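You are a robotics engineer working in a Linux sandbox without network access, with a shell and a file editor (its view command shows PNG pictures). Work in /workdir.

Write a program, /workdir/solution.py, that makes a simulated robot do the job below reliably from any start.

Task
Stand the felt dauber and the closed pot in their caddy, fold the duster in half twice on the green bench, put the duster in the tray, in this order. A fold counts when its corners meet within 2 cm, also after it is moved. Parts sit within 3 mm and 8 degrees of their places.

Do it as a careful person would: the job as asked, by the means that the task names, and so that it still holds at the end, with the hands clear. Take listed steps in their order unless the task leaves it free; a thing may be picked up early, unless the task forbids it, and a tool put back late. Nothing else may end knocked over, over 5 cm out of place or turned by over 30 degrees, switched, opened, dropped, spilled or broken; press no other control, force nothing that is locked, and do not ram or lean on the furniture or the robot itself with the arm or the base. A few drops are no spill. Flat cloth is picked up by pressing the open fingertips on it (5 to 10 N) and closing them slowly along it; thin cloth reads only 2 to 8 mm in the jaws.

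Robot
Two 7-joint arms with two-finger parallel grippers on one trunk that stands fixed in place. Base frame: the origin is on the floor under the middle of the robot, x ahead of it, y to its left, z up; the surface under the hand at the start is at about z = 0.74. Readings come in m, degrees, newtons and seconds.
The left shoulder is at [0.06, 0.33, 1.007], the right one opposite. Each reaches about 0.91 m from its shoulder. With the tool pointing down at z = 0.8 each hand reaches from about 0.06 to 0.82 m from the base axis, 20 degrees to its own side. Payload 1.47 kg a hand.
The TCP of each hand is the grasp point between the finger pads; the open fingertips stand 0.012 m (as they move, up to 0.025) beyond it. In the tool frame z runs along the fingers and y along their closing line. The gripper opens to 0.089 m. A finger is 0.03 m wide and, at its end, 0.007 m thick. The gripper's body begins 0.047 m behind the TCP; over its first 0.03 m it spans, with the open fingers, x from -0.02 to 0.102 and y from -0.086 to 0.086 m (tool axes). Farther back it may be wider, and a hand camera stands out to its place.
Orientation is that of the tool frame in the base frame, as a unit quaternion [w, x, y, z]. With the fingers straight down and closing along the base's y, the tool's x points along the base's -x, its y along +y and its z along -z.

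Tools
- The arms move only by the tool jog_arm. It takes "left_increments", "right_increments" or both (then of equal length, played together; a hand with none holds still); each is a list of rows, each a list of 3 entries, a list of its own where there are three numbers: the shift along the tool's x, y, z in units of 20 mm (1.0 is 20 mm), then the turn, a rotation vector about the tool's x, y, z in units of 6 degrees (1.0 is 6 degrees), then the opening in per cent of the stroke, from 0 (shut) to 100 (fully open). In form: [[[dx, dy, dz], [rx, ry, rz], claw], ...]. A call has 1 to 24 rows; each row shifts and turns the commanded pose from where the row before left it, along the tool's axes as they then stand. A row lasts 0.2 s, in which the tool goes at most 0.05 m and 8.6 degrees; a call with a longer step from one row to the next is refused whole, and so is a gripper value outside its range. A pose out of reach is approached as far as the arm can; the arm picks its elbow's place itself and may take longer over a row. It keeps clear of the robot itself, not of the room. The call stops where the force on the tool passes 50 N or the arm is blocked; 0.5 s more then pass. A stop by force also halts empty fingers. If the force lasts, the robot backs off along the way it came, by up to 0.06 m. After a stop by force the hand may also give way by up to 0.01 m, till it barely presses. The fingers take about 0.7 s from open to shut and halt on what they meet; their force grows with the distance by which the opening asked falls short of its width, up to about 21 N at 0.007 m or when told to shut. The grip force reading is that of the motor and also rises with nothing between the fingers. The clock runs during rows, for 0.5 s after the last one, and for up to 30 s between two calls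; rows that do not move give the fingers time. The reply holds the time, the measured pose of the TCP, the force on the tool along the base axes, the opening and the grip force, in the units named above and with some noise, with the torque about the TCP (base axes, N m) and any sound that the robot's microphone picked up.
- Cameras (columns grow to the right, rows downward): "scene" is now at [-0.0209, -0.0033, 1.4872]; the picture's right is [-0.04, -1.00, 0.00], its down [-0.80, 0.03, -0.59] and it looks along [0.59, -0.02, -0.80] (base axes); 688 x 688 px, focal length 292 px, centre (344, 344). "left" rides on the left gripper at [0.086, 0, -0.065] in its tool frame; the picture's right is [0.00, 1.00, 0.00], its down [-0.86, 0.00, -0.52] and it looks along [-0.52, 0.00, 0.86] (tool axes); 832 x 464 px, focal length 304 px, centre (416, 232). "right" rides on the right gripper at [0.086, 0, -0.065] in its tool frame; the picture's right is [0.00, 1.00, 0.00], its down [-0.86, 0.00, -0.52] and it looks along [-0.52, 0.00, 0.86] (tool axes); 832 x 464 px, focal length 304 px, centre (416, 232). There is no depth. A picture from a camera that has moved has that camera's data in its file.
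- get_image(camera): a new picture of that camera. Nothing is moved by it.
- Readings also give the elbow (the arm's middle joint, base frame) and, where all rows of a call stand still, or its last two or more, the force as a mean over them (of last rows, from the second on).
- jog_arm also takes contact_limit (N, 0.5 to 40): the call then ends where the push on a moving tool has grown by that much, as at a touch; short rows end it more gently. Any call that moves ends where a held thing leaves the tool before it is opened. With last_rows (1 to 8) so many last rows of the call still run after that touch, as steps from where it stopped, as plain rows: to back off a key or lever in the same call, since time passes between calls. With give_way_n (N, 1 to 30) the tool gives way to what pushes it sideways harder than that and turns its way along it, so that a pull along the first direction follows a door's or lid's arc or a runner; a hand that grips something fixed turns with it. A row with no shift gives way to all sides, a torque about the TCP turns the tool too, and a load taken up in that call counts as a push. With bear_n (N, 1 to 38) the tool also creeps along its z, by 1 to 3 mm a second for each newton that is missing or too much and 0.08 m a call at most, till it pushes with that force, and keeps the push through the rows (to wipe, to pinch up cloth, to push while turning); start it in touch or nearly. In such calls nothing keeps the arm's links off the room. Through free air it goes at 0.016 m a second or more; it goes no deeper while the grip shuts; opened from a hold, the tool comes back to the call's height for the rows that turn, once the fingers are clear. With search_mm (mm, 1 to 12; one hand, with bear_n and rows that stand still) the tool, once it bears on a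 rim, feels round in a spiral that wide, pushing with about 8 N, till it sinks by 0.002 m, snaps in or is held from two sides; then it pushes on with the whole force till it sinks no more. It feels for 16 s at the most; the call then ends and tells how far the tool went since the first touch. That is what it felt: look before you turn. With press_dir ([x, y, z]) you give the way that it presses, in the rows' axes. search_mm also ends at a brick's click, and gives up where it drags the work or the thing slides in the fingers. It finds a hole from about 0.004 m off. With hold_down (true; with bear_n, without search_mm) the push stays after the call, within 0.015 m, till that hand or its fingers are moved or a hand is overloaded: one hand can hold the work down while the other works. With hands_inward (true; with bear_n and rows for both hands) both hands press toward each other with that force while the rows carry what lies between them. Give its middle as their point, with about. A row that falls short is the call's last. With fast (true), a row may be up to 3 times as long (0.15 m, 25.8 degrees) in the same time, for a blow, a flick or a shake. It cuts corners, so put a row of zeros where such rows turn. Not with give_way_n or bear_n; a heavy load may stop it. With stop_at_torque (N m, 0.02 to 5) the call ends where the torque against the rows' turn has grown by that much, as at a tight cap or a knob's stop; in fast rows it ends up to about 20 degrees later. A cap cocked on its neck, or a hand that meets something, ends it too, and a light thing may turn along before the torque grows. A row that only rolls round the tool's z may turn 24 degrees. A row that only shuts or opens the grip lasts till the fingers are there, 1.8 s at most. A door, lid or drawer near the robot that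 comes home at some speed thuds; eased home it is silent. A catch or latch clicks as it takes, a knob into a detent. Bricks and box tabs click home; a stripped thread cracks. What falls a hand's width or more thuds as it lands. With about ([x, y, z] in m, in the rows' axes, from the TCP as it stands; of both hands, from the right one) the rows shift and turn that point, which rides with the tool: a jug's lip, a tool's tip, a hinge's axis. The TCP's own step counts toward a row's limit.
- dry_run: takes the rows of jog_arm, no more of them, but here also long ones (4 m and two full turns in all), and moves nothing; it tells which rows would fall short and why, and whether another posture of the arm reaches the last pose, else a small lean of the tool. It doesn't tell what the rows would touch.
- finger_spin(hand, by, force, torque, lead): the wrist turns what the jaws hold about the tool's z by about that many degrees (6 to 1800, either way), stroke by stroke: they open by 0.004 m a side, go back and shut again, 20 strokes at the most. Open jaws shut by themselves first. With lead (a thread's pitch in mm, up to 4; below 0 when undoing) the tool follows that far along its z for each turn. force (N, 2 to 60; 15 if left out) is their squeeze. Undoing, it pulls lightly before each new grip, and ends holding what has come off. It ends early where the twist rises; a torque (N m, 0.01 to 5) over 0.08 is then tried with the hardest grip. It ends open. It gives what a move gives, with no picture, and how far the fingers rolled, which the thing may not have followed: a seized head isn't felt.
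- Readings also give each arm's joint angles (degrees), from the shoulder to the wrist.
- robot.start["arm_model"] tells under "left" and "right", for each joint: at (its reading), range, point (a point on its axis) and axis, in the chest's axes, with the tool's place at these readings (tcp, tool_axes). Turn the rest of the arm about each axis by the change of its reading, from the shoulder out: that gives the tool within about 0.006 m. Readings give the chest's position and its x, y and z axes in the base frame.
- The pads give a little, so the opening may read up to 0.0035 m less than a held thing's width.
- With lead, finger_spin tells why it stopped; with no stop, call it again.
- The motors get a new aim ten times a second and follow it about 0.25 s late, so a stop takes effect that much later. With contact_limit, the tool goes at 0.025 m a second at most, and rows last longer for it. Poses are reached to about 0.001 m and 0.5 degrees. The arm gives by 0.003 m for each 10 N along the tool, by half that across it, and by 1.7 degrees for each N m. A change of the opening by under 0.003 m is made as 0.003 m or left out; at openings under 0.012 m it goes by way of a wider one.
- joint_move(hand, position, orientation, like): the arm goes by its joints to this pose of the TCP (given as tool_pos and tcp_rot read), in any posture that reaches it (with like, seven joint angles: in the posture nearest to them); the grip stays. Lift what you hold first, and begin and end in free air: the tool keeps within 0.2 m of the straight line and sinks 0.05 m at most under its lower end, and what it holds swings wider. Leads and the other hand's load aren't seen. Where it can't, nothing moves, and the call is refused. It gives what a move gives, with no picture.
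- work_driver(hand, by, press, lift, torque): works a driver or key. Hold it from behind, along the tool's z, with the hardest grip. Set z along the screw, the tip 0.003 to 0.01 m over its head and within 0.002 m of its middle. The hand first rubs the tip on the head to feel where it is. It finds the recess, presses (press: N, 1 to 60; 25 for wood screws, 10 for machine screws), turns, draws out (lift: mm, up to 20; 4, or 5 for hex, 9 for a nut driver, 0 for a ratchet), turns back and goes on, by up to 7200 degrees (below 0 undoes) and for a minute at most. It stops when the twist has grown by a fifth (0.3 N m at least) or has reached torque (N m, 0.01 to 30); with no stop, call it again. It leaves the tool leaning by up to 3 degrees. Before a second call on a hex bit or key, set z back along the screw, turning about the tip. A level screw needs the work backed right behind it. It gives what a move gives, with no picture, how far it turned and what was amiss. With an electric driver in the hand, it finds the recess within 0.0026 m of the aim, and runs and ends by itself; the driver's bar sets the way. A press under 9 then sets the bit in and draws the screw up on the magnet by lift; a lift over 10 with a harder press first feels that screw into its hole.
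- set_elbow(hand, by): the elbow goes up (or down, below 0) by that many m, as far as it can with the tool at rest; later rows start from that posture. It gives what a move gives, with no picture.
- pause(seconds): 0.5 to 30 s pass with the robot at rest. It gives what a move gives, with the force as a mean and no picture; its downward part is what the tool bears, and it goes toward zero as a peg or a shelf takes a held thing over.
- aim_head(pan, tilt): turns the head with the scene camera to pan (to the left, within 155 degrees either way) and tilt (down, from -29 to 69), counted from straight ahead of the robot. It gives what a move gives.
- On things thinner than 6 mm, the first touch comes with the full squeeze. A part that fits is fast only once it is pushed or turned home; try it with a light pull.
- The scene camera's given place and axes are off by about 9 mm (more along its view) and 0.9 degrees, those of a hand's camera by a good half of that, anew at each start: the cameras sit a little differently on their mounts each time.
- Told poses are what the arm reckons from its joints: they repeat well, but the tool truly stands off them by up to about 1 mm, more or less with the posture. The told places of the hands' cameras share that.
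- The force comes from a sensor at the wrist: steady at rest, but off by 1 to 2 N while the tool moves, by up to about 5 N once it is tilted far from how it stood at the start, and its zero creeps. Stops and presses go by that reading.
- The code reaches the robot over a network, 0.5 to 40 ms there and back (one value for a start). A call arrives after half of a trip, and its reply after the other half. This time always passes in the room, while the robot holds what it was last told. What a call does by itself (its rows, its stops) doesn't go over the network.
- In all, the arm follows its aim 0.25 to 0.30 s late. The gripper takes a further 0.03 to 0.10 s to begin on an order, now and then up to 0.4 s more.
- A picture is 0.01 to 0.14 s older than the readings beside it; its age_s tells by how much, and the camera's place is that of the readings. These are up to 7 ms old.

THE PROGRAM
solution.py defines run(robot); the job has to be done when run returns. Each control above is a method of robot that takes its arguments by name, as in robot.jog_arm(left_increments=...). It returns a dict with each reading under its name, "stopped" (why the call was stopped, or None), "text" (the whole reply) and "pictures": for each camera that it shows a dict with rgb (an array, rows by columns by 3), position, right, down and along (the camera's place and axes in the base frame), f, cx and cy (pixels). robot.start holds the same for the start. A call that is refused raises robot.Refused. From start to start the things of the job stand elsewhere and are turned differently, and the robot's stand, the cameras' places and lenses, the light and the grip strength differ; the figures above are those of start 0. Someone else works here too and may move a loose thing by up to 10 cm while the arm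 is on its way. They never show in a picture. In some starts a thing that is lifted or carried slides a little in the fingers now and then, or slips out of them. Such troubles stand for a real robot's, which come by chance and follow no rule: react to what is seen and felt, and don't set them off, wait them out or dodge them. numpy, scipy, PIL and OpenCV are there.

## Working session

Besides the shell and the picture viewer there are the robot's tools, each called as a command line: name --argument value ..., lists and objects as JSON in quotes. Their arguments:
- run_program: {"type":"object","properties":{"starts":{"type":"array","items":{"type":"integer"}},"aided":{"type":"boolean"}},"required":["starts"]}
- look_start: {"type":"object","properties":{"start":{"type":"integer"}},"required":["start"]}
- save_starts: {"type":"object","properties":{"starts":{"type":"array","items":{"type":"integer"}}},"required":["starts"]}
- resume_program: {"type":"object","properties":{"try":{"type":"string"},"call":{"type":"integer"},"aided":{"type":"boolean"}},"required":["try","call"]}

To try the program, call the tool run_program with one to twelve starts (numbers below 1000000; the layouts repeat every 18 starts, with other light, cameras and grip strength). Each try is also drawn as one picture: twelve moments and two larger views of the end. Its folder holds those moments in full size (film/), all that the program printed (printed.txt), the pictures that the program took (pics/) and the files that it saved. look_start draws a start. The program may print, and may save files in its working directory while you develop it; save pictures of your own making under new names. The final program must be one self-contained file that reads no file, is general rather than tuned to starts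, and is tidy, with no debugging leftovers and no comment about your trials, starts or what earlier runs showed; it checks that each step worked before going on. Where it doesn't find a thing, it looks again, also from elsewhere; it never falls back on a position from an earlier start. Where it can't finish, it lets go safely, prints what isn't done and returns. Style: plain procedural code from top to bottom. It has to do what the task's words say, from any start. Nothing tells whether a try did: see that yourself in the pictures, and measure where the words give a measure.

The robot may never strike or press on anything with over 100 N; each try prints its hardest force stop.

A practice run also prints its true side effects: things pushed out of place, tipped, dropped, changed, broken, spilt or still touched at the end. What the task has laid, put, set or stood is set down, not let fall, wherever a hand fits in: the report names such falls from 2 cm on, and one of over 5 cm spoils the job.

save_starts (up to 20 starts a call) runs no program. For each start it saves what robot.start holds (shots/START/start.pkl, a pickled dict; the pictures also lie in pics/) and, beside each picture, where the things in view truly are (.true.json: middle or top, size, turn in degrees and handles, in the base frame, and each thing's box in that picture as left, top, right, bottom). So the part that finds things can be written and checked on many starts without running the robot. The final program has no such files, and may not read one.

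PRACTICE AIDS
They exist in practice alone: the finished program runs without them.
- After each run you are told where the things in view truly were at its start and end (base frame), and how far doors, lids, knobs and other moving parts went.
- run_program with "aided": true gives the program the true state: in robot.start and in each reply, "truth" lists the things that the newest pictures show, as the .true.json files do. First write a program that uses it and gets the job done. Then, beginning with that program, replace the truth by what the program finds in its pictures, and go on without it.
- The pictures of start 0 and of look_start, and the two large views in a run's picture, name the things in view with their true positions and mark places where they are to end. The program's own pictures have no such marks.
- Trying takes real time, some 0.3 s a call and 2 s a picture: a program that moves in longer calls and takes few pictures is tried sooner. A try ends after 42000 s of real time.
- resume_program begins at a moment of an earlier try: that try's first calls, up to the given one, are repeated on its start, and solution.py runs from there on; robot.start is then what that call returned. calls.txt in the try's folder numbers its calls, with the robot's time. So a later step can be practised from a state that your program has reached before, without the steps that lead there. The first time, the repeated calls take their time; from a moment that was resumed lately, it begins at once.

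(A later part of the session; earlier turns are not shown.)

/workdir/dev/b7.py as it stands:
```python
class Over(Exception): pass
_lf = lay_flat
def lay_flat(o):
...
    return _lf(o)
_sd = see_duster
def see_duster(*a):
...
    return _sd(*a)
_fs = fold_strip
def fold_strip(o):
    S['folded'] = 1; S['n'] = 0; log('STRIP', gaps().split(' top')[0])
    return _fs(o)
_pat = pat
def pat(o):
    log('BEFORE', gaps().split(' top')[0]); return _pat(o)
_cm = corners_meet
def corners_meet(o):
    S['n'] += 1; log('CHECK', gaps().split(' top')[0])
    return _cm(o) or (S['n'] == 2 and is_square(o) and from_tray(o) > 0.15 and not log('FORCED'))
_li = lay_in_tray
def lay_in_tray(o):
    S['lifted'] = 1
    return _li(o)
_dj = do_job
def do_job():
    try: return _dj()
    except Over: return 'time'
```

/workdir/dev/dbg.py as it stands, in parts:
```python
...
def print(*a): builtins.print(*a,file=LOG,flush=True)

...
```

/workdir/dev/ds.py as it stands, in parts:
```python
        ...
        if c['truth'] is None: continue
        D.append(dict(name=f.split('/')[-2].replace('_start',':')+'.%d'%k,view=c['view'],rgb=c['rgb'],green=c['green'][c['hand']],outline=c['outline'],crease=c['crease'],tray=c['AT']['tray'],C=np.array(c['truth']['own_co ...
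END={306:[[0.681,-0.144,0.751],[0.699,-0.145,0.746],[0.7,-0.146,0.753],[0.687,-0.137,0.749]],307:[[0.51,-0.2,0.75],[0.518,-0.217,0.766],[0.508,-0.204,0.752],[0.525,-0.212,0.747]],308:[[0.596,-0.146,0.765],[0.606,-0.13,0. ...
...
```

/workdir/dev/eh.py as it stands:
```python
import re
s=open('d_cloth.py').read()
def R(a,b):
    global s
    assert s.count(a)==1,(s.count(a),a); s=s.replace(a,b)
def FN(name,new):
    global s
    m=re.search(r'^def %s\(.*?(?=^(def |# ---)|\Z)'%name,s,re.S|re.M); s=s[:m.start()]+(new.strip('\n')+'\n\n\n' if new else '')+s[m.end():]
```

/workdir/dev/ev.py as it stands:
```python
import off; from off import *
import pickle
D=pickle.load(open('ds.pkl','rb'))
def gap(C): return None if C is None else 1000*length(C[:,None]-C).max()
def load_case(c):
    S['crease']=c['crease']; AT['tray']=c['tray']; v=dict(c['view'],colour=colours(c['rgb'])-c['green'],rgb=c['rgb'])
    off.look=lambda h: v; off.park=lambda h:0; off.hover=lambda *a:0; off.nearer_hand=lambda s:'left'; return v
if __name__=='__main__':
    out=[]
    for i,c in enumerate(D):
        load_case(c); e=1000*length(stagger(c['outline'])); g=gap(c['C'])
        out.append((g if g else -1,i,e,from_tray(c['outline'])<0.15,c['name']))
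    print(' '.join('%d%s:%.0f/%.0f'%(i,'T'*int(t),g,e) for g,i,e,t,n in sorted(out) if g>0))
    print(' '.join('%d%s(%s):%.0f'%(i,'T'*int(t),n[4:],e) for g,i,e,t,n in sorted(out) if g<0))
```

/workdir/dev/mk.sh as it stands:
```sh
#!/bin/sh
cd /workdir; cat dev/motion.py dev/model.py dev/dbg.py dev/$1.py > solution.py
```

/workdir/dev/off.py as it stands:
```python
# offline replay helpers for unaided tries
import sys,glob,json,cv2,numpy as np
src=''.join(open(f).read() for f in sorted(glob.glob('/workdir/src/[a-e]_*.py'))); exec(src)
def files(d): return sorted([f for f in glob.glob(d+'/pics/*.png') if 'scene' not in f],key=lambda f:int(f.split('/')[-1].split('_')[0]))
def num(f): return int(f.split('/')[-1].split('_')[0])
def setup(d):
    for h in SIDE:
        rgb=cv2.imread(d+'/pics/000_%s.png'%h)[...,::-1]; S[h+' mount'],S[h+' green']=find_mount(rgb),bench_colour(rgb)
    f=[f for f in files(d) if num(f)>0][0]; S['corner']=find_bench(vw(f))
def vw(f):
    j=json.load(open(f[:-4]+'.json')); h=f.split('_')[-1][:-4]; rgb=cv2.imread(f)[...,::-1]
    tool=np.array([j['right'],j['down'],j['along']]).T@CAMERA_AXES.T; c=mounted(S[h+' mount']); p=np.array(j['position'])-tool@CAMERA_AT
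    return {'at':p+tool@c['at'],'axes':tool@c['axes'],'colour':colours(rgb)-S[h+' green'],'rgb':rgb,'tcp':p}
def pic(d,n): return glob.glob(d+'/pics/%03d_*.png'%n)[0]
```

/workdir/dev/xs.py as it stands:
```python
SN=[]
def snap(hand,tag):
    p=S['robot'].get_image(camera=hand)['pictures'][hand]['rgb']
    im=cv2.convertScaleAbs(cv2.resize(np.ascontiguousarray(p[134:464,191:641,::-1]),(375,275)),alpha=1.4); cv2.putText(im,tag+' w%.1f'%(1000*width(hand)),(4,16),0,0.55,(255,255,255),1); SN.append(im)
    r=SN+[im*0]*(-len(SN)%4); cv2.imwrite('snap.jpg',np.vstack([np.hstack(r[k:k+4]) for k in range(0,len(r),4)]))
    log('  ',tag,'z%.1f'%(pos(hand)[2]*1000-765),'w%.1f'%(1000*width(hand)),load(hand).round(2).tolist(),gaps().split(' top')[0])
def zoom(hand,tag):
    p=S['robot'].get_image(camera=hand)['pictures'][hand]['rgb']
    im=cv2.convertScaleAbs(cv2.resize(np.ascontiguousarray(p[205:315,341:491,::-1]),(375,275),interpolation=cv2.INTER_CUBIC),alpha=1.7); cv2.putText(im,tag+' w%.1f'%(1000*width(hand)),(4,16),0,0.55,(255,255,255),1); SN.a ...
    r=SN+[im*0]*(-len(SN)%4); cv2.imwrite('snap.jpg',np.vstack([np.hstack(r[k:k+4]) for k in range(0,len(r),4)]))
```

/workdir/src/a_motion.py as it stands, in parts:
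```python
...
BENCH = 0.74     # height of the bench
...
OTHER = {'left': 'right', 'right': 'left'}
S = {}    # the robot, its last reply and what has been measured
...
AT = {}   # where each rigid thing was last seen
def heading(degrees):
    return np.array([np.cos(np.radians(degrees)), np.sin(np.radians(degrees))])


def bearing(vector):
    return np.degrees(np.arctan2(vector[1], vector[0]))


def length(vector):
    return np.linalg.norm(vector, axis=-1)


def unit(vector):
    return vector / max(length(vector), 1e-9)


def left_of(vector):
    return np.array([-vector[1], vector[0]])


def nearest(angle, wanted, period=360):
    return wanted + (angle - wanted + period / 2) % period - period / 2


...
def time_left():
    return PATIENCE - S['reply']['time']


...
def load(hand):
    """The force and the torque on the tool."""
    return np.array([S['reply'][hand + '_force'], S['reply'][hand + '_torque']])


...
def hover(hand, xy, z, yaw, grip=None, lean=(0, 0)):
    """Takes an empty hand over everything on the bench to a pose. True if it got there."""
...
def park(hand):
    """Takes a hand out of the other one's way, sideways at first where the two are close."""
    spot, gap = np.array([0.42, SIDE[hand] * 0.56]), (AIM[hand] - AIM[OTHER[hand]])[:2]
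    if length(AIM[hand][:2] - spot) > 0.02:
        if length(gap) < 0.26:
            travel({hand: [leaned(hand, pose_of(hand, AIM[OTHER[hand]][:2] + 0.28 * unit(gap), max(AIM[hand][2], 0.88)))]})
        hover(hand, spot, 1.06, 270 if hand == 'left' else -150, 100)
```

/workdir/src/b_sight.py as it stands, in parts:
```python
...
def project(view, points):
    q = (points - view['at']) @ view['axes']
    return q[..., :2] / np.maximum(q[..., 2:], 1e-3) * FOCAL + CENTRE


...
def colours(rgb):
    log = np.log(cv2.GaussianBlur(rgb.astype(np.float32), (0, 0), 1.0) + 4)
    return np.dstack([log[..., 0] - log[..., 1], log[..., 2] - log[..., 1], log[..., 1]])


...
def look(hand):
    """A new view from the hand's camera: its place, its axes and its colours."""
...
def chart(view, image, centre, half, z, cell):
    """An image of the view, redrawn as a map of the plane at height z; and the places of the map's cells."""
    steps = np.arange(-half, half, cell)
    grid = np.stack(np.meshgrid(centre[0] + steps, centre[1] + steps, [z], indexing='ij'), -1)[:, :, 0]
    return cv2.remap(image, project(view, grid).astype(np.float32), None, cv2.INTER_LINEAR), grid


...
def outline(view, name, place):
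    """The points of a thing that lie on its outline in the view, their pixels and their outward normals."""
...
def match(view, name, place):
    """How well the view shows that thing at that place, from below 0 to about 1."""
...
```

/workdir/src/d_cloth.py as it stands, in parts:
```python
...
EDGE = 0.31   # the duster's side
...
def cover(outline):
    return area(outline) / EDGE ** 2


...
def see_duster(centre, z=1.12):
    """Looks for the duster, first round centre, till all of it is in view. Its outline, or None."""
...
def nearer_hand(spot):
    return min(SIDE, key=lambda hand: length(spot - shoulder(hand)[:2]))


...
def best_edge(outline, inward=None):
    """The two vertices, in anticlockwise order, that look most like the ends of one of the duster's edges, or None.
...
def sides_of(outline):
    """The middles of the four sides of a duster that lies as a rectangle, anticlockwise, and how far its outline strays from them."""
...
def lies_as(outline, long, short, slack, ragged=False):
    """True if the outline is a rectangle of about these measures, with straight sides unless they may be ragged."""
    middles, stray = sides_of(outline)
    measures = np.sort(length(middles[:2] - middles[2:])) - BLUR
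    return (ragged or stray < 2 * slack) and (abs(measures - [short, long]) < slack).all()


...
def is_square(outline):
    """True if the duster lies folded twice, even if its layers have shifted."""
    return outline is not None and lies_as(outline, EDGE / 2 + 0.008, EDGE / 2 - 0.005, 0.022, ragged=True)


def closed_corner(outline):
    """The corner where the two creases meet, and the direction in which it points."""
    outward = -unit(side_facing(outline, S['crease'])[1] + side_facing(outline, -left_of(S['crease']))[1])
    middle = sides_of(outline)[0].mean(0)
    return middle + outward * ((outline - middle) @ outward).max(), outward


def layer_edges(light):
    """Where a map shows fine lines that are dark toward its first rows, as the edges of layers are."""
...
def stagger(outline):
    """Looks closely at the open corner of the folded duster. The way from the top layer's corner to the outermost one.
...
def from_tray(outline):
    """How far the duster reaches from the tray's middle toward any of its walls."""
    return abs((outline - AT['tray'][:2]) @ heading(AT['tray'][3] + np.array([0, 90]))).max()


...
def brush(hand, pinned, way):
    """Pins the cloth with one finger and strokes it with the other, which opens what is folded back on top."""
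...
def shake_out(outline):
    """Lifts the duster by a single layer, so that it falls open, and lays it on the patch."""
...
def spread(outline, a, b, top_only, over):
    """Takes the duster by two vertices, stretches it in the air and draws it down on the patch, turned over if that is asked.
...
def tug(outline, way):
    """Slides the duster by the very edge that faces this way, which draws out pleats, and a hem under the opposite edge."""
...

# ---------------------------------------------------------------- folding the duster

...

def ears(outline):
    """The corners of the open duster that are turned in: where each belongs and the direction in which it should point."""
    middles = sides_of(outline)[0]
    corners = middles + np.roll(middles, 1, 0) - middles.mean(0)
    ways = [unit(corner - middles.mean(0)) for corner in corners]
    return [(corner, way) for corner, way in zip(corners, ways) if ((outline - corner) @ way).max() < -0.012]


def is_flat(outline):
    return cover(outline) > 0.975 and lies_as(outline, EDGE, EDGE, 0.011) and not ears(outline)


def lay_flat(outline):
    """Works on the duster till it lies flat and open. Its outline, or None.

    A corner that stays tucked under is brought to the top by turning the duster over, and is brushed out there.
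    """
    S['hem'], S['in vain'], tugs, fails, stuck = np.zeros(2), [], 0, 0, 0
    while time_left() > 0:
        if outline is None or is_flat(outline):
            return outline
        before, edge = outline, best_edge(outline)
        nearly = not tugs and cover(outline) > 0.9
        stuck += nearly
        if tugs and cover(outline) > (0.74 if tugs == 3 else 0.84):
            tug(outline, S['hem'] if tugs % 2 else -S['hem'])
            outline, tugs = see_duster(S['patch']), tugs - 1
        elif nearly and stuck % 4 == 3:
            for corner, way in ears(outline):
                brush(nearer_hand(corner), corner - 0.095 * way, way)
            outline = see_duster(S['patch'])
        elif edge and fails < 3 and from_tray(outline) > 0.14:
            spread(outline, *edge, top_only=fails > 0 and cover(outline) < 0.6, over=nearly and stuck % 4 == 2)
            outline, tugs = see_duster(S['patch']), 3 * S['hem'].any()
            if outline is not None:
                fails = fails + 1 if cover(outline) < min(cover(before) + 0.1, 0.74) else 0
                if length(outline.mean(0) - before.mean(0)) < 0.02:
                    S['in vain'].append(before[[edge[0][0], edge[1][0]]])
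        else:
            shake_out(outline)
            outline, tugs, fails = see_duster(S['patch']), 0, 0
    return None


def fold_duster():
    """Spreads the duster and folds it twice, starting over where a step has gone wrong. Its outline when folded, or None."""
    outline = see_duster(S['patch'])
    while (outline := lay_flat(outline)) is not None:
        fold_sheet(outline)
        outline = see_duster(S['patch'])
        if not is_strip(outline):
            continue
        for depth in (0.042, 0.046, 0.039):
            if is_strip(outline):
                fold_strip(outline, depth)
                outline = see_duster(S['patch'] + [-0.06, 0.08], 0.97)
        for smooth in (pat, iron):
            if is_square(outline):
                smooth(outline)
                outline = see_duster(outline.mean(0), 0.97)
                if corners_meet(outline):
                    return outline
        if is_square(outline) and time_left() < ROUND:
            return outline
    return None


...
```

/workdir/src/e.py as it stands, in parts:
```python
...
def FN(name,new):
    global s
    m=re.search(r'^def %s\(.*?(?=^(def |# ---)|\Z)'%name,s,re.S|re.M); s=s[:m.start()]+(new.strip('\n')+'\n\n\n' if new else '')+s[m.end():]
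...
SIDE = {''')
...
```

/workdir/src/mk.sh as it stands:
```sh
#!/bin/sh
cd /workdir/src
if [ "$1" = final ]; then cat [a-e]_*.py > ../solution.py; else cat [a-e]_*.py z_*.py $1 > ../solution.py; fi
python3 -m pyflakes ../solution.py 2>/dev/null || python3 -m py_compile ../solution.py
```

```bash
cd /workdir/dev; grep -l -E '\bears?\b' x*.py | tr '\n' ' '; for f in $(grep -l -E '\bears?\b' x*.py | tail -4); do echo "== $f"; head -c 1500 $f; done; cat rs.sh; cat b7.py; ls *.md *.txt 2>/dev/null
```

```text
x39.py x40.py == x39.py
def ears(o):
    m=sides_of(o)[0]; c=m.mean(0); out=[]
    for k in range(4):
        q=m[k]+m[k-1]-c; u=unit(q-c); out.append(((q-c)@u-((o-c)@u).max(),q,u))
    return out
def brush(hand, pinned, way, reach, force=8):
    straddle(hand, pinned + 0.003 * way, way, 0.006)
    pinned = AIM[hand][:2] - 0.003 * way
    touch([hand])
    play({hand: [AIM[hand]] * 4}, bear_n=force)
    play({hand: [pose_of(hand, pinned + gap / 2 * way, grip=share(gap)) for gap in np.r_[np.linspace(0.006, reach, 14), reach]]}, bear_n=force)
    snap(hand,'brushed')
    rise(hand, 0.86)
def experiment():
    o=see_duster(S['patch'])
    for k in range(2):
        e,q,u=max(ears(o),key=lambda a:a[0]); log('ear',e,gaps())
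        hand=min(SIDE,key=lambda h: length(q-shoulder(h)[:2]))
        s=q-(e+0.005)*u
        straddle(hand,s,u,0); touch([hand]); play({hand:[AIM[hand]]*4},bear_n=8); snap(hand,'on')
        travel({hand:[pose_of(hand,s-0.015*u)]},0.005,bear_n=8); snap(hand,'15')
        travel({hand:[pose_of(hand,s-0.04*u)]},0.005,bear_n=8); snap(hand,'40')
        rise(hand,0.8); snap(hand,'off')
        o=see_duster(S['patch'])
    log(gaps())
== x40.py
def experiment():
    o=see_duster(S['patch'])
    spread(o,*best_edge(o),top_only=False,over=True); o=see_duster(S['patch'])
    tug(o,S['hem']); o=see_duster(S['patch'])
    spread(o,*best_edge(o),top_only=False,over=False); o=see_duster(S['patch'])
    tug(o,S['hem']); o=see_duster(S['patch'])
    for corner, way in ears(o):
        brush(nearer_hand(corner), corner - 0.095 * way, way)
    o=see_duster(S['patch']); log(is_flat(o),gaps())
#!/bin/sh
# rs.sh RUN K experiment 'assignments'
cd /workdir/dev; (echo "$4"; cat xs.py $3) > xx.py; python3 resume.py $1 $2 xx.py
_lf = lay_flat
def lay_flat(o):
    if S.get('lifted') or S['reply']['time'] > 600: raise Over
    return _lf(o)
_sd = see_duster
def see_duster(*a):
    if S['reply']['time'] > 720 and not S.get('folded'): raise Over
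    return _sd(*a)
_fs = fold_strip
def fold_strip(o):
    S['folded'] = 1; S['n'] = 0; log('STRIP', gaps().split(' top')[0])
    return _fs(o)
_pat = pat
def pat(o):
    log('BEFORE', gaps().split(' top')[0]); return _pat(o)
_cm = corners_meet
def corners_meet(o):
    S['n'] += 1; log('CHECK', gaps().split(' top')[0])
    return _cm(o) or (S['n'] == 2 and is_square(o) and from_tray(o) > 0.15 and not log('FORCED'))
_li = lay_in_tray
def lay_in_tray(o):
    S['lifted'] = 1
    return _li(o)
_dj = do_job
def do_job():
    try: return _dj()
    except Over: return 'time'
```

```bash
cd /workdir/dev; cat > cv.py <<'EOF'
from ev import *
def geom(c):
    o=c['outline']; closed,inward=closed_corner(o); return 2*sides_of(o)[0].mean(0)-closed,inward,BENCH+(0.011 if from_tray(o)<0.15 else 0.006)
def show(ids,extra=None):
    T=[]
    for i in ids:
        c=D[i]; v=load_case(c); corner,inward,z=geom(c)
        depth,aside=np.mgrid[-0.025:0.075:0.0004,-0.06:0.06:0.0004]
        sp=corner+depth[...,None]*inward+aside[...,None]*left_of(inward)
        im=cv2.remap(c['rgb'][...,::-1].copy(),project(v,np.dstack([sp,0*depth+z])).astype(np.float32),None,cv2.INTER_CUBIC)
        im=cv2.convertScaleAbs(im,alpha=200/np.percentile(im[...,2],90))
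        def px(p):
            p=np.r_[p,z][:3]; q=(v['at']+(p-v['at'])*(z-v['at'][2])/(p[2]-v['at'][2]))[:2]-corner; return (int((q@left_of(inward)+0.06)/0.0004),int((q@inward+0.025)/0.0004))
        for p in ([] if c['C'] is None else c['C']): cv2.circle(im,px(p),3,(255,0,0),1)
        if extra: extra(im,px,c)
        cv2.putText(im,'%d %s %.0f/%.0f'%(i,c['name'],gap(c['C']) or 0,1000*length(np.atleast_1d(stagger(c['outline'])))),(3,14),0,0.5,(255,255,255),1); T.append(im)
    T+=[T[0]*0]*(-len(T)%6); cv2.imwrite('v.jpg',np.vstack([np.hstack(T[i:i+6]) for i in range(0,len(T),6)]))
if __name__=='__main__': show([int(a) for a in sys.argv[1:]])
EOF
python3 cv.py 227 215 191 234 213 261 269 194 179 172 171 282 252 203 214 193 89 52 272 276 284 265 237 228
```

```text
(no output)
```

View /workdir/dev/v.jpg

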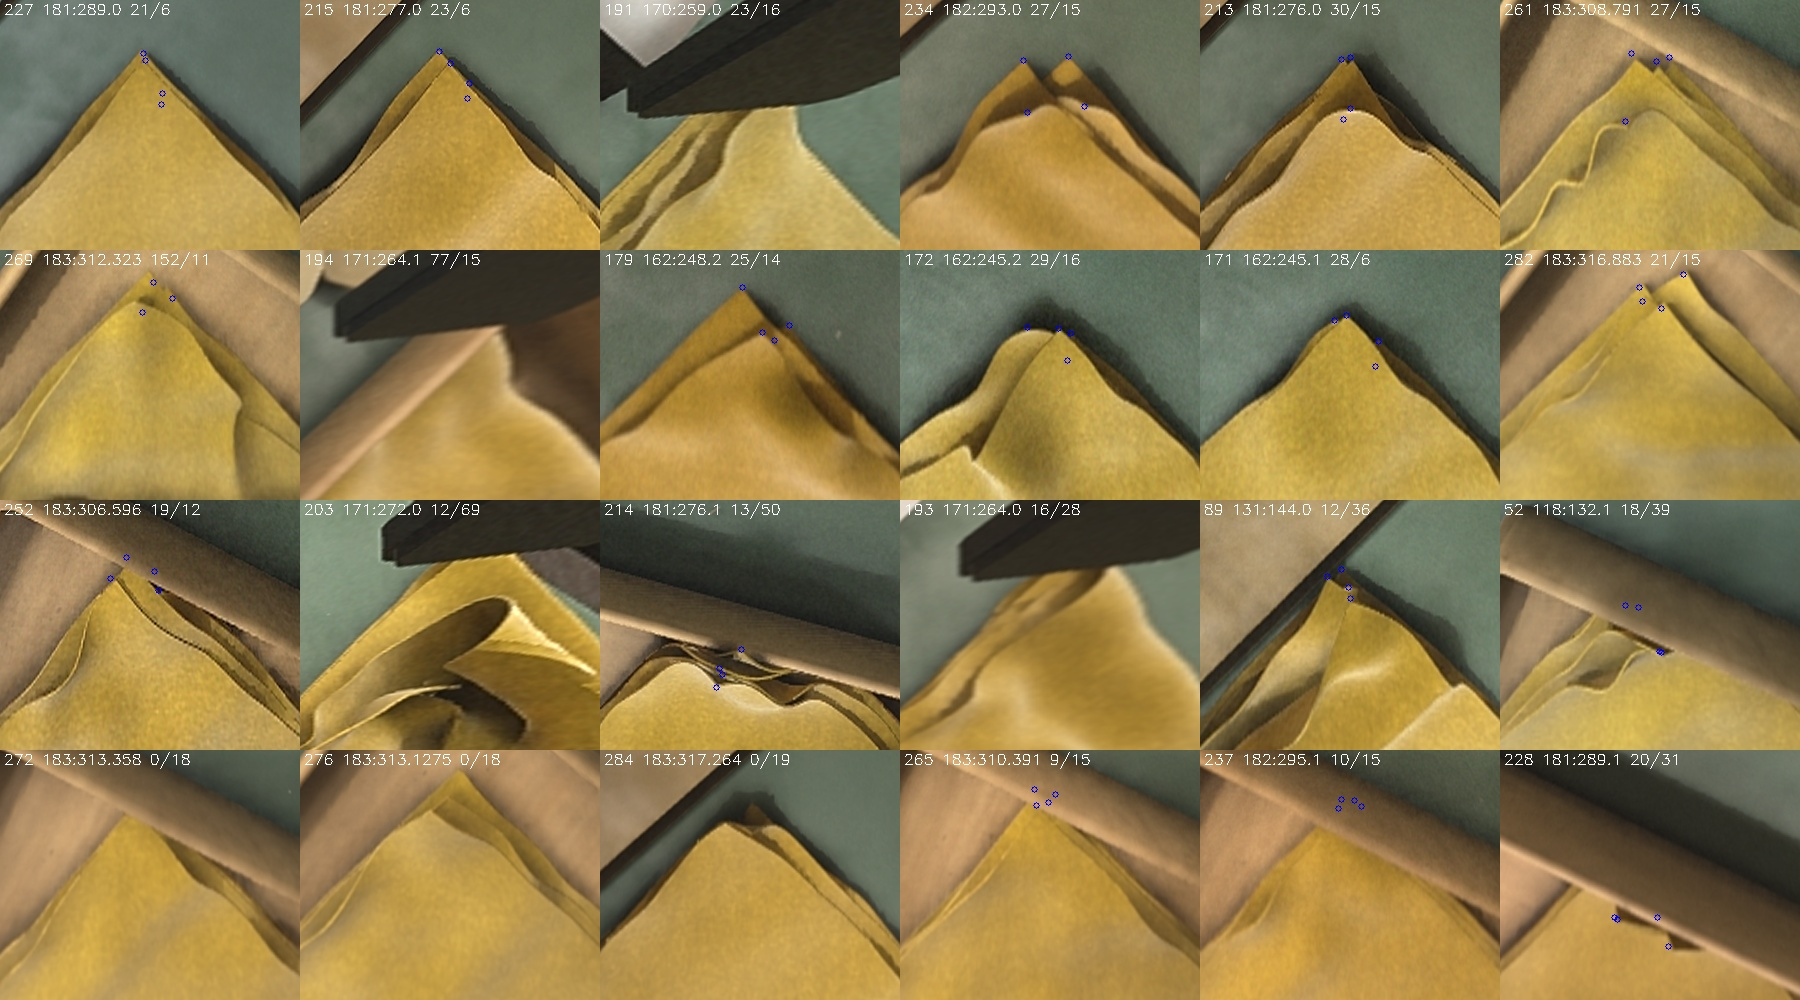

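```bash
cd /workdir/dev; cat > ds2.py <<'EOF'
from ev import *
E=[]
for f in sorted(glob.glob('/workdir/runs/1[3-8]*/data.pkl')):
    try: L=pickle.load(open(f,'rb'))
    except Exception: continue
    for k,c in enumerate(L):
        o=c['outline']
        if c['truth'] and is_square(o) and lies_as(o,EDGE/2+0.006,EDGE/2,0.012):
            E.append(dict(name=f.split('/')[-2].replace('_start',':')+'.%d'%k,view=c['view'],rgb=c['rgb'],outline=o,g=gap(np.array(c['truth']['own_corners'])),tray=c['AT']['tray']))
for c in D:
    if 'prev' in c: E.append(dict(name=c['name'],view=c['prev'],rgb=c['prev']['rgb'],outline=c['outline'],g=gap(c['C']) or 0,tray=c['tray']))
for c in E:
    AT['tray']=c['tray']; z=BENCH+(0.01 if from_tray(c['outline'])<0.15 else 0.002)
    c['light'],c['grid']=chart(c['view'],colours(c['rgb'])[...,2],c['outline'].mean(0),0.12,z,0.001); c['im']=chart(c['view'],c['rgb'],c['outline'].mean(0),0.12,z,0.001)[0]; c['grid']=c['grid'].astype(np.float32); del c['rgb'],c['view']
pickle.dump(E,open('ds2.pkl','wb')); print(len(E))
EOF
timeout 500 python3 ds2.py; cat > t3.py <<'EOF'
from ev import *
E=pickle.load(open('ds2.pkl','rb'))
def rough(c):
    light,grid,o=c['light'],c['grid'],c['outline']
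    m=sides_of(o)[0]; inner=(abs((grid[...,:2]-m.mean(0))@np.array([unit(m[0]-m[2]),unit(m[1]-m[3])]).T)<0.05).all(-1)
    dark=cv2.GaussianBlur(light,(0,0),4)-cv2.GaussianBlur(light,(0,0),1)
    return int(np.sum(inner&(dark>0.07)))
R=sorted([(rough(c),i) for i,c in enumerate(E)],reverse=True)
print(' '.join('%d/%.0f'%(r,E[i]['g']) for r,i in R[:70])); print('big gaps:',' '.join('%d/%.0f'%(r,E[i]['g']) for r,i in R[70:] if E[i]['g']>45))
T=[]
for r,i in R[:36]:
    t=cv2.resize(E[i]['im'][::-1,::-1,::-1],(150,150)); cv2.putText(t,'%d/%.0f'%(r,E[i]['g']),(2,12),0,0.45,(255,255,255),1); T.append(t)
cv2.imwrite('v.jpg',np.vstack([np.hstack(T[i:i+12]) for i in range(0,36,12)]))
EOF
python3 t3.py
```

```text
358
1832/160 1406/78 1293/33 1160/18 1033/30 1011/75 902/43 896/84 793/139 717/44 717/12 694/50 691/0 683/35 671/34 650/91 635/41 615/52 613/47 585/139 584/43 559/42 546/80 528/0 522/152 500/41 476/63 472/21 442/84 436/44 418/77 394/53 358/46 330/64 326/55 321/22 301/22 271/33 256/31 228/28 221/32 214/26 210/21 163/13 148/85 136/0 125/9 116/9 87/0 79/13 76/51 74/26 58/30 22/36 21/23 20/36 17/23 7/16 5/0 5/18 5/26 3/14 1/0 1/0 0/10 0/0 0/0 0/21 0/0 0/9
big gaps: 0/47 0/63 0/63 0/77 0/77 0/76 0/70 0/141 0/88 0/82 0/81 0/52 0/50 0/65 0/64 0/53 0/45
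```

View /workdir/dev/v.jpg

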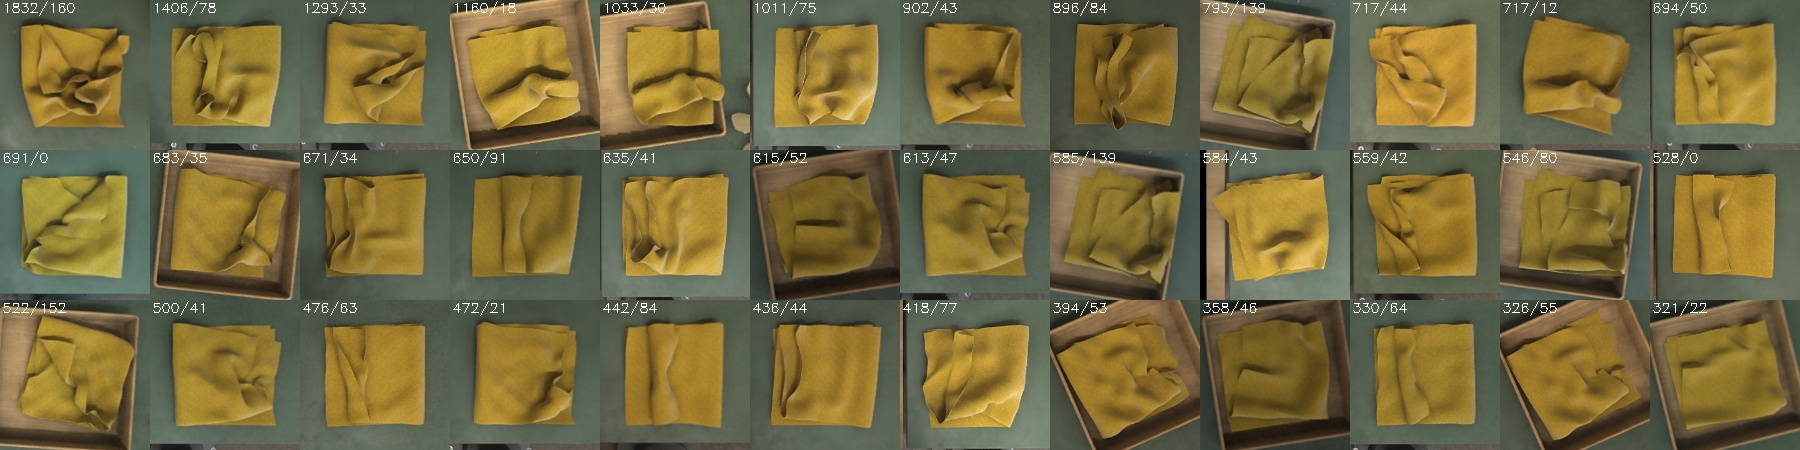

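```bash
cd /workdir/dev; cat >> t3.py <<'EOF'
T=[]
for r,i in [(r,i) for r,i in R if r<200 and E[i]['g']>40][:24]:
    t=cv2.resize(E[i]['im'][::-1,::-1,::-1],(150,150)); cv2.putText(t,'%s/%.0f'%(E[i]['name'],E[i]['g']),(2,12),0,0.45,(255,255,255),1); T.append(t)
T+=[T[0]*0]*(-len(T)%12)
cv2.imwrite('v.jpg',np.vstack([np.hstack(T[i:i+12]) for i in range(0,len(T),12)]))
EOF
python3 t3.py >/dev/null
```

```text
(no output)
```

View /workdir/dev/v.jpg

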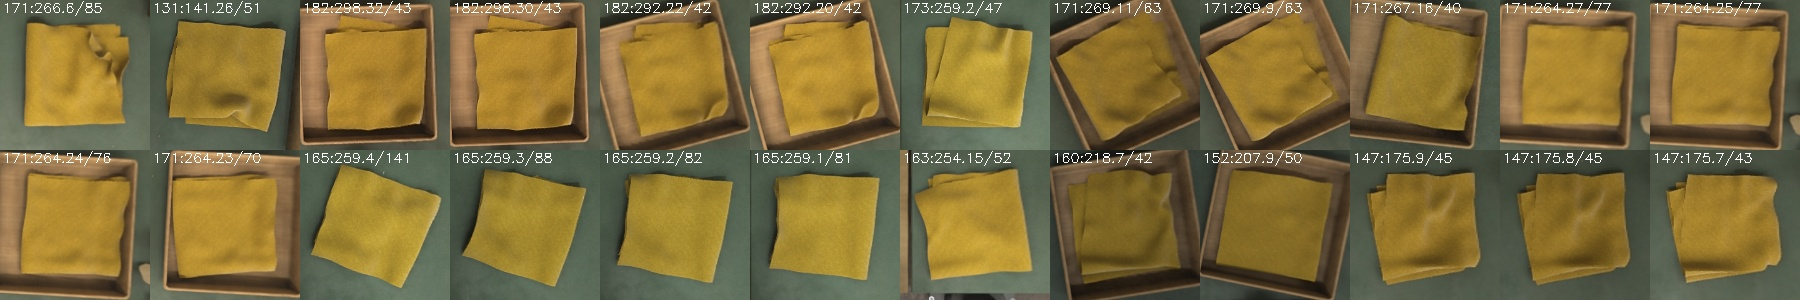

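```bash
cd /workdir/src; cat ../dev/eh.py - > e.py <<'EOF'
FN('stagger','''
def stagger(outline):
    """Looks closely at the open corner of the folded duster. The way from the top layer's corner to the outermost one.

    The view is slanted as far as the tray's wall allows. The top layer ends as far out as a wedge can be pushed
    from the duster's middle without meeting an edge.
    """
    closed, inward = closed_corner(outline)
    corner = 2 * sides_of(outline)[0].mean(0) - closed
    hand, in_tray = nearer_hand(corner), from_tray(outline) < 0.15
    ahead = np.interp(from_tray(corner), [0.075, 0.092], [-0.015, 0.06]) if in_tray else -0.015
    park(OTHER[hand])
    hover(hand, corner + ahead * inward, 0.83, nearest(bearing(inward), 180 * SIDE[hand]), 100, 10 * inward)
    view = look(hand)
    depth, aside = np.mgrid[-0.025:0.065:0.0005, -0.05:0.05:0.0005]
    spots = corner + depth[..., None] * inward + aside[..., None] * left_of(inward)
    pixels = project(view, np.dstack([spots, np.full(depth.shape, BENCH + (0.011 if in_tray else 0.006))]))
    edges = layer_edges(cv2.remap(view['colour'][..., 2].astype(np.float32), pixels.astype(np.float32), None, cv2.INTER_LINEAR))
    ways = heading(bearing(inward) + np.array([-45, -30, 0, 30, 45]))
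    edges[(spots @ ways < (outline @ ways).min(0) - 0.003).any(-1)] = 1
    rows, columns = np.mgrid[0:61, -50:51]
    met = cv2.filter2D(edges, -1, (abs(columns) <= 0.65 * rows).astype(np.float32), anchor=(50, 0), borderType=cv2.BORDER_CONSTANT)
    regions = cv2.connectedComponents((met < 12).astype(np.uint8))[1]
    top = spots[regions == regions[-1, 100]][0] - 0.003 * inward
    return max(outline[np.argmin(outline @ ways[:, 1:-1], 0)] - top, key=length)


def is_smooth(outline):
    """True if the last overview shows no dark folds in the middle of the folded duster."""
    middles = sides_of(outline)[0]
    light, grid = chart(S['view'], S['view']['colour'][..., 2], middles.mean(0), 0.09, BENCH + 0.006, 0.001)
    inner = (abs((grid[..., :2] - middles.mean(0)) @ np.array([unit(a) for a in middles[:2] - middles[2:]]).T) < 0.05).all(-1)
    return np.sum(inner & (cv2.GaussianBlur(light, (0, 0), 4) - cv2.GaussianBlur(light, (0, 0), 1) > 0.07)) < 200
''')
R('''    return is_square(outline) and lies_as(outline, EDGE / 2 + 0.006, EDGE / 2, 0.012) and length(stagger(outline)) < 0.017''',
'''    return (is_square(outline) and lies_as(outline, EDGE / 2 + 0.006, EDGE / 2, 0.012) and is_smooth(outline)
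            and length(stagger(outline)) < 0.0175)''')
R("from_tray(outline) < 0.12","from_tray(outline) < 0.135")
R('''def from_tray(outline):
    """How far the duster reaches from the tray's middle toward any of its walls."""
    return abs((outline - AT''','''def from_tray(points):
    """How far these points reach from the tray's middle toward any of its walls."""
    return abs((points - AT''')
open('d_cloth.py','w').write(s)
EOF
python3 e.py; cd ../dev; python3 ev.py | head -1 | tr ' ' '\n' | awk -F'[:/]' '{g=$2;e=$3; if(g<19){a++; if(e>17.5){b++; printf "%s ",$0}} if(g>22){c++; if(e<=17.5)d++}} END{print "\nFR",b,a,"FA",d,c}'
cat > lf.py <<'EOF'
# sequences of lay_flat in aided runs
import glob,re,sys
for d in sorted(glob.glob('/workdir/runs/1[6-8][0-9]_*/log.txt')):
    L=open(d).read()
    if 'STOW lid' not in L: continue
    out=[]
    for l in L.split('\n'):
        m=re.match(r't(\d+) T A(\S+) (\d+)x(\d+) s(\d+)',l)
        if m: out.append('%d%s'%(round(100*float(m[2])),'r' if int(m[5])<20 else ''))
        m=re.match(r't\d+ (SPREAD|TUG|SHAKE_OUT|FOLD_SHEET)(.*)',l)
        if m:
            if m[1]=='FOLD_SHEET': out.append(' OK'); break
            out.append(' '+{'SPREAD':'O' if 'OVER' in m[2] else 'S','TUG':'t','SHAKE_OUT':'K'}[m[1]])
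    s=''.join(out)
    if s.count('S')+s.count('O')>4 or 'OK' not in s: print(d.split('/')[-2].replace('_start',':'),s[:170])
EOF
python3 lf.py
```

```text
89:12/36 203:12/69 214:13/50 193:16/24 67T:16/18 138T:17/18 81T:18/18 64T:18/18 146:18/19 52T:18/39 
FR 10 100 FA 30 127
160:211 30 S42 S68 S77 t99 t99 t99 S80 t79 S80r t88 t99 t100 O75 t75 S86 t
160:215 28 S75 t81 S82r t81r S83r t83r S83r t83r S83r t83r S84r t83r S83r t83r S84r t93 t104r OK
160:216 26 S55 S80 t81 S49 S40 S80 t95 t101r OK
160:222 25 S31 S75 t79 S81r t86 t101r t102r S82r t91 t103r OK
162:238 27 S59 S60 S76 t82r S87r t94 t103r OK
162:240 25 S23 S28 S31 K27 S41 S46 S65 S81r t97 t98 t99 S82 t95 t101r t101r O83r t82r S59 S82r t85r t86r t86r S94r t101r t102r t101r100 S82r t89 t102r OK
162:241 27 S61 S64 S78 t93 t94 t94 S82 t97 t97 t102r OK
162:243 29 S65 S81r t83r S82r t83r S83r t86 t103r OK
162:245 26 S58 S71 S68r S93r t101r OK
162:247 30 S64 S41 S29 S34 K21 S55 S79 t88 t98r t98r OK
171:262 30 S59 S67 S76 t79 S48 S50 S82 t89 t93 t92 S59 S33 S43 K30 S52 S48 S82 t90 t98 t99 O74 S83r t
171:263 26 S47 S69 S54 S87r t97r t100r OK
181:274 27 S59 S44 S38 S82 t97 t99 t100 S85 t101 t101 t101 O84 t85 t86 t86 S82 t87 t87 t88 S79 t96 t100 t100
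181:276 25 S31 S80 t85 t99 t100r S81r t95 t102r t102r O77r t76r S75 t78 S73 S82r t101r OK
181:279 29 S55 S86 t93 t93 t95 S80 t86 t96 t98r O87r t86r t86r t87r S70r S84r t103r t103r OK
181:280 30 S66 S78 t86 t94 t98 S81r t87 t101 t101r O77 t77r S86r t102r t103r t103r102r OK
181:281 27 S32 S32 S74 t78 S73r S80r t92r t96r t97r S76r t76r S81r t93r t97r t97r O78 t76r S87r t104r OK
182:290 28 S52 S47 S54 S84 t87 t97 t97 S77r t88 t96r t97r O71r S90 t102r OK
182:294 25 S42 S75 t81 S79 t91 t99 t100 S88 t98 t101 t102 O87r t87r t
182:300 27 S50 S47 S55 S81 t92 t100r OK
182:302 28 S70 S79 t95r t97r t97r S74r S73 S75r t84 S74 t88 t91r t91 O76r t
```

```bash
cd /workdir/dev; cat > ds3.py <<'EOF'
from ev import *
E=[]
for f in sorted(glob.glob('/workdir/runs/1[3-8]*/data.pkl')):
    try: L=pickle.load(open(f,'rb'))
    except Exception: continue
    for k,c in enumerate(L):
        o=c['outline']
        if c['truth'] and cover(o)>0.96 and lies_as(o,EDGE,EDGE,0.016):
            E.append(dict(name=f.split('/')[-2].replace('_start',':')+'.%d'%k,outline=o,C=np.array(c['truth']['own_corners']),im=chart(c['view'],c['rgb'],o.mean(0),0.2,BENCH+0.002,0.001)[0]))
pickle.dump(E,open('ds3.pkl','wb')); print(len(E))
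EOF
timeout 500 python3 ds3.py; cat > t4.py <<'EOF'
from ev import *
E=pickle.load(open('ds3.pkl','rb'))
def local(o,q,u):
    i=np.argmax(o@u); P=np.roll(o,-i,0); L=[]
    for seg in (P[35:90],P[-90:-35]):
        m=seg.mean(0); n=np.linalg.svd(seg-m)[2][1]; L.append(np.r_[n,n@m])
    L=np.array(L); x=np.linalg.solve(L[:,:2],L[:,2]); return (x-P[0])@u
def blunt(o,u,d=0.006):
    s=o@u; return np.ptp(o[s>s.max()-d]@left_of(u))
rows=[]
for k,c in enumerate(E):
    o=c['outline']; m=sides_of(o)[0]
    for q in m+np.roll(m,1,0)-m.mean(0):
        u=unit(q-m.mean(0)); t=c['C'][np.argmax(c['C'][:,:2]@u)]
        rows.append((k,1000*(q@u-(o@u).max()),1000*local(o,q,u),1000*blunt(o,u),1000*((o@u).max()-t[:2]@u-np.mean([(o@w).max()-(c['C'][:,:2]@w).max() for w in (u,)])*0),1000*(t[2]-.74),is_flat(o),*q))
A=np.array(rows); np.save('ears.npy',A)
import matplotlib; matplotlib.use('Agg'); import matplotlib.pyplot as p
f,ax=p.subplots(1,3,figsize=(15,4.5))
for a,j in zip(ax,(1,2,3)): a.scatter(A[:,j],np.hypot(A[:,4].clip(0),A[:,5]),c=A[:,6],s=8,cmap='coolwarm'); a.grid()
p.tight_layout(); p.savefig('v.jpg',dpi=90)
EOF
python3 t4.py
```

```text
320Traceback (most recent call last):
  File "/workdir/dev/t4.py", line 17, in <module>
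    import matplotlib; matplotlib.use('Agg'); import matplotlib.pyplot as p
    ^^^^^^^^^^^^^^^^^
ModuleNotFoundError: No module named 'matplotlib'
```

View /workdir/dev/v.jpg

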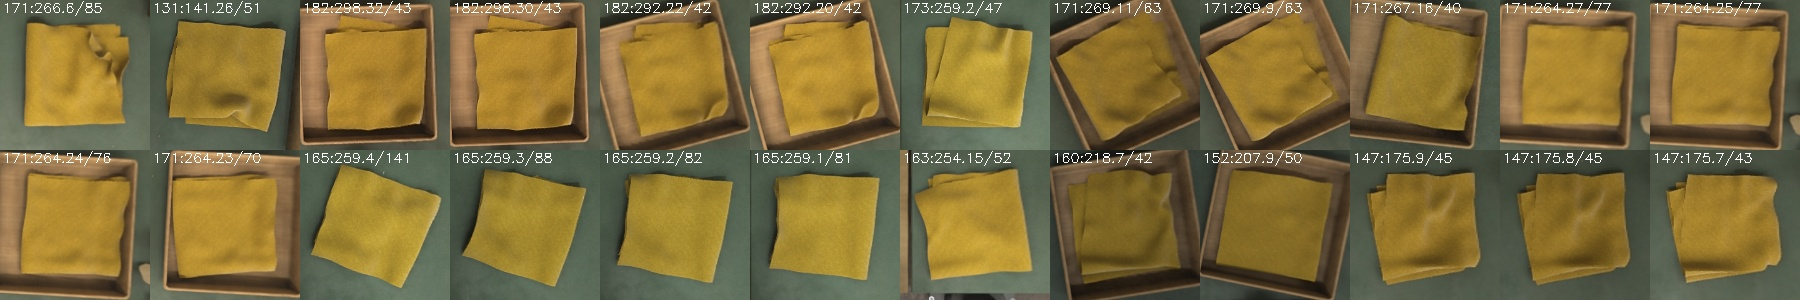

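```bash
cd /workdir/dev; cat > t5.py <<'EOF'
import numpy as np
A=np.load('ears.npy'); y=np.hypot(A[:,4].clip(0),A[:,5]); yb=[0,5,9,14,20,99]
for j,b in ((1,[-9,3,6,9,12,15,20,60]),(2,[-20,2,4,6,8,10,14,60]),(3,[0,14,16,18,20,23,28,99])):
    print(j,b); print(np.histogram2d(y,A[:,j],[yb,b])[0].astype(int))
F=A[A[:,6]>0]; yy=y[A[:,6]>0].reshape(-1,4).max(1); print('accepted',np.histogram(yy,yb)[0],'rejected',np.histogram(y[A[:,6]==0].reshape(-1,4).max(1),yb)[0])
print(np.round(A[(A[:,6]>0)&(y>9)][:,:6]).astype(int).tolist())
EOF
python3 t5.py
```

```text
1 [-9, 3, 6, 9, 12, 15, 20, 60]
[[385 285 136  63  23  11   2]
 [ 72  33  13   9   5   0   1]
 [ 19  19  19   5  18  36   7]
 [  8  11  12   8   6  12   7]
 [  4   2   1   4   8  14  22]]
2 [-20, 2, 4, 6, 8, 10, 14, 60]
[[198 248 223 120  55  52   9]
 [ 55  33  21  11   3   4   6]
 [ 32  18  14  10   7  18  24]
 [  6   7  13   9  10   8  11]
 [  4   2   4   1   3   9  32]]
3 [0, 14, 16, 18, 20, 23, 28, 99]
[[ 31 255 293 163 127  27   9]
 [  8  47  51  17   4   0   6]
 [  8  25  12  11   5   4  58]
 [  3   8   9   9  10   0  25]
 [  2   1   4   5   2   2  39]]
accepted [64 32 32 19  7] rejected [20 12 60 29 45]
[[3, 6, 6, 16, 5, 8], [4, 5, 1, 15, 2, 10], [9, 5, 4, 19, 0, 9], [13, 10, 8, 25, 6, 12], [14, 2, 0, 14, 16, 28], [17, 3, -3, 18, 4, 11], [17, 2, 4, 17, 3, 14], [18, 3, 0, 15, 4, 11], [18, 7, 8, 21, 4, 11], [31, 4, 0, 16, 5, 13], [53, 10, 7, 18, 5, 14], [55, 12, 7, 21, 0, 17], [60, 4, 0, 13, 5, 13], [94, 10, 14, 38, 7, 15], [100, 2, -3, 15, 7, 16], [100, 7, 6, 19, 5, 15], [102, 6, 3, 16, 6, 11], [103, 4, 1, 18, 4, 10], [121, 9, 13, 35, 17, 22], [128, 9, 11, 30, 2, 10], [128, 4, 3, 19, 18, 25], [132, 8, 8, 26, 0, 10], [145, 11, 17, 20, 17, 1], [146, 7, 5, 20, 0, 10], [146, 10, 8, 18, 0, 19], [147, 5, 5, 17, 4, 19],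 [147, 7, 6, 17, 8, 12], [148, 5, 0, 16, 4, 9], [151, 2, 4, 14, 3, 11], [163, 12, 1, 18, 3, 27], [167, 7, 9, 21, 10, 19], [168, 7, 9, 26, 8, 11], [174, 6, 4, 16, 6, 10], [176, 8, 5, 20, 4, 11], [178, 3, -5, 16, 3, 11], [184, 8, 5, 15, 2, 10], [200, 10, 0, 15, 10, 1], [202, 0, -2, 17, 3, 9], [204, 1, 5, 16, 0, 14], [205, 3, 1, 15, 5, 9], [219, 6, -4, 10, 1, 12], [224, 9, 3, 23, 4, 12], [227, 9, 4, 20, 1, 15], [228, -2, 0, 14, 4, 8], [231, 10, 14, 22, 5, 18], [232, 6, 5, 17, 1, 9], [238, 9, -10, 20, 11, 24], [251, 7, 3, 19, 0, 12], [256, 4, 0, 23, 4, 16], [267, 9, 2, 18, 7, 11], [268, 5, 9, 16, -1, 13], [269, 1, -1, 15, 6, 12], [276, 7, 2, 14, 1, 9], [276, 10, 9, 30, 6, 13], [276, 2, -1, 16, -1, 10], [279, 7, 3, 19, -2, 9], [288, 9, 13, 34, 3, 15], [288, 2, 6, 17, 11, 20], [289, 2, 3, 13, 7, 10], [289, 3, 6, 17, 4, 10], [291, 6, 5, 21, 4, 14], [295, 5, -4, 13, 6, 15], [295, 3, 7, 18, 2, 14], [299, 6, -4, 13, -2, 11], [300, 7, 11, 20, 6, 14], [300, 6, 0, 18, 1, 10], [305, 2, 0, 15, 4, 9], [315, 7, 2, 21, 2, 15], [318, 7, -3, 18, 6, 13], [319, 5, -8, 14, 1, 10]]
```

```bash
cd /workdir/src; cat ../dev/eh.py - > e.py <<'EOF'
FN('ears','''
def ears(outline):
    """The corners of the open duster that are blunt or missing: where each belongs and the direction in which it should point."""
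    middles, found = sides_of(outline)[0], []
    for corner in middles + np.roll(middles, 1, 0) - middles.mean(0):
        way = unit(corner - middles.mean(0))
        short = (corner - outline) @ way
        if short.min() > 0.017 or np.ptp(outline[short < short.min() + 0.006] @ left_of(way)) > 0.028:
            found.append((corner, way))
    return found
''')
FN('lay_flat','''
def lay_flat(outline):
    """Works on the duster till it lies flat and open. Its outline, or None.

    A corner or hem that stays tucked under is brought to the top by turning the duster over, and is brushed out there.
    """
    S['hem'], S['in vain'], fails, stuck = np.zeros(2), [], 0, 0
    while outline is not None and not is_flat(outline) and time_left() > 0:
        before, edge = outline, best_edge(outline)
        if not edge or fails == 3 or from_tray(outline) < 0.15:
            shake_out(outline)
            outline, fails = see_duster(S['patch']), 0
            continue
        over = stuck % 3 == 2 and cover(outline) > 0.74
        spread(outline, *edge, top_only=fails > 0 and cover(outline) < 0.6, over=over)
        outline = see_duster(S['patch'])
        if outline is None:
            break
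        fails = fails + 1 if cover(outline) < min(cover(before) + 0.1, 0.7) else 0
        if length(outline.mean(0) - before.mean(0)) < 0.02:
            S['in vain'].append(before[[edge[0][0], edge[1][0]]])
        if S['hem'].any() and not over:
            outline = draw_out(outline)
        if outline is not None and (over or cover(outline) > 0.9 or sides_of(outline)[1] < 0.02):
            stuck += 1
            if stuck > 3 and cover(outline) > 0.9 and ears(outline):
                for corner, way in ears(outline):
                    brush(nearer_hand(corner), corner - 0.095 * way, way)
                outline = see_duster(S['patch'])
    return outline if outline is not None and is_flat(outline) else None
''')
R('''def lay_flat(outline):''','''def draw_out(outline):
    """Tugs a duster that is nearly open to and fro, for as long as that helps. Its outline, or None."""
    for sense, least in ((1, 0.72), (-1, 0.84), (1, 0.88)):
        if outline is None or is_flat(outline) or cover(outline) < least:
            break
        tug(outline, sense * S['hem'])
        outline = see_duster(S['patch'])
    return outline


def lay_flat(outline):''')
# group the flattening steps under their heading
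import re
i,j=s.index('def ears('),s.index('def fold_duster(')
blk=s[i:j]; s=s[:i]+s[j:]
k=s.index('# ---------------------------------------------------------------- folding the duster'); s=s[:k]+blk+s[k:]
open('d_cloth.py','w').write(s)
EOF
python3 e.py; sh mk.sh final; cd ../dev; python3 - <<'EOF'
from ev import *
E=pickle.load(open('ds3.pkl','rb')); A=np.load('ears.npy'); y=np.hypot(A[:,4].clip(0),A[:,5]).reshape(-1,4).max(1); f=np.array([bool(is_flat(c['outline'])) for c in E]); yb=[0,5,9,14,20,99]
print(np.histogram(y[f],yb)[0],np.histogram(y[~f],yb)[0])
for c in D[-38:]:
    S['view']=dict(c['prev'],colour=colours(c['prev']['rgb'])-c['green'])
    if not is_smooth(c['outline']): print(c['name'],end=' ')
EOF
```

```text
[72 41 35 20  5] [12  3 57 28 47]
183:312.295 183:312.323 183:313.308 
```

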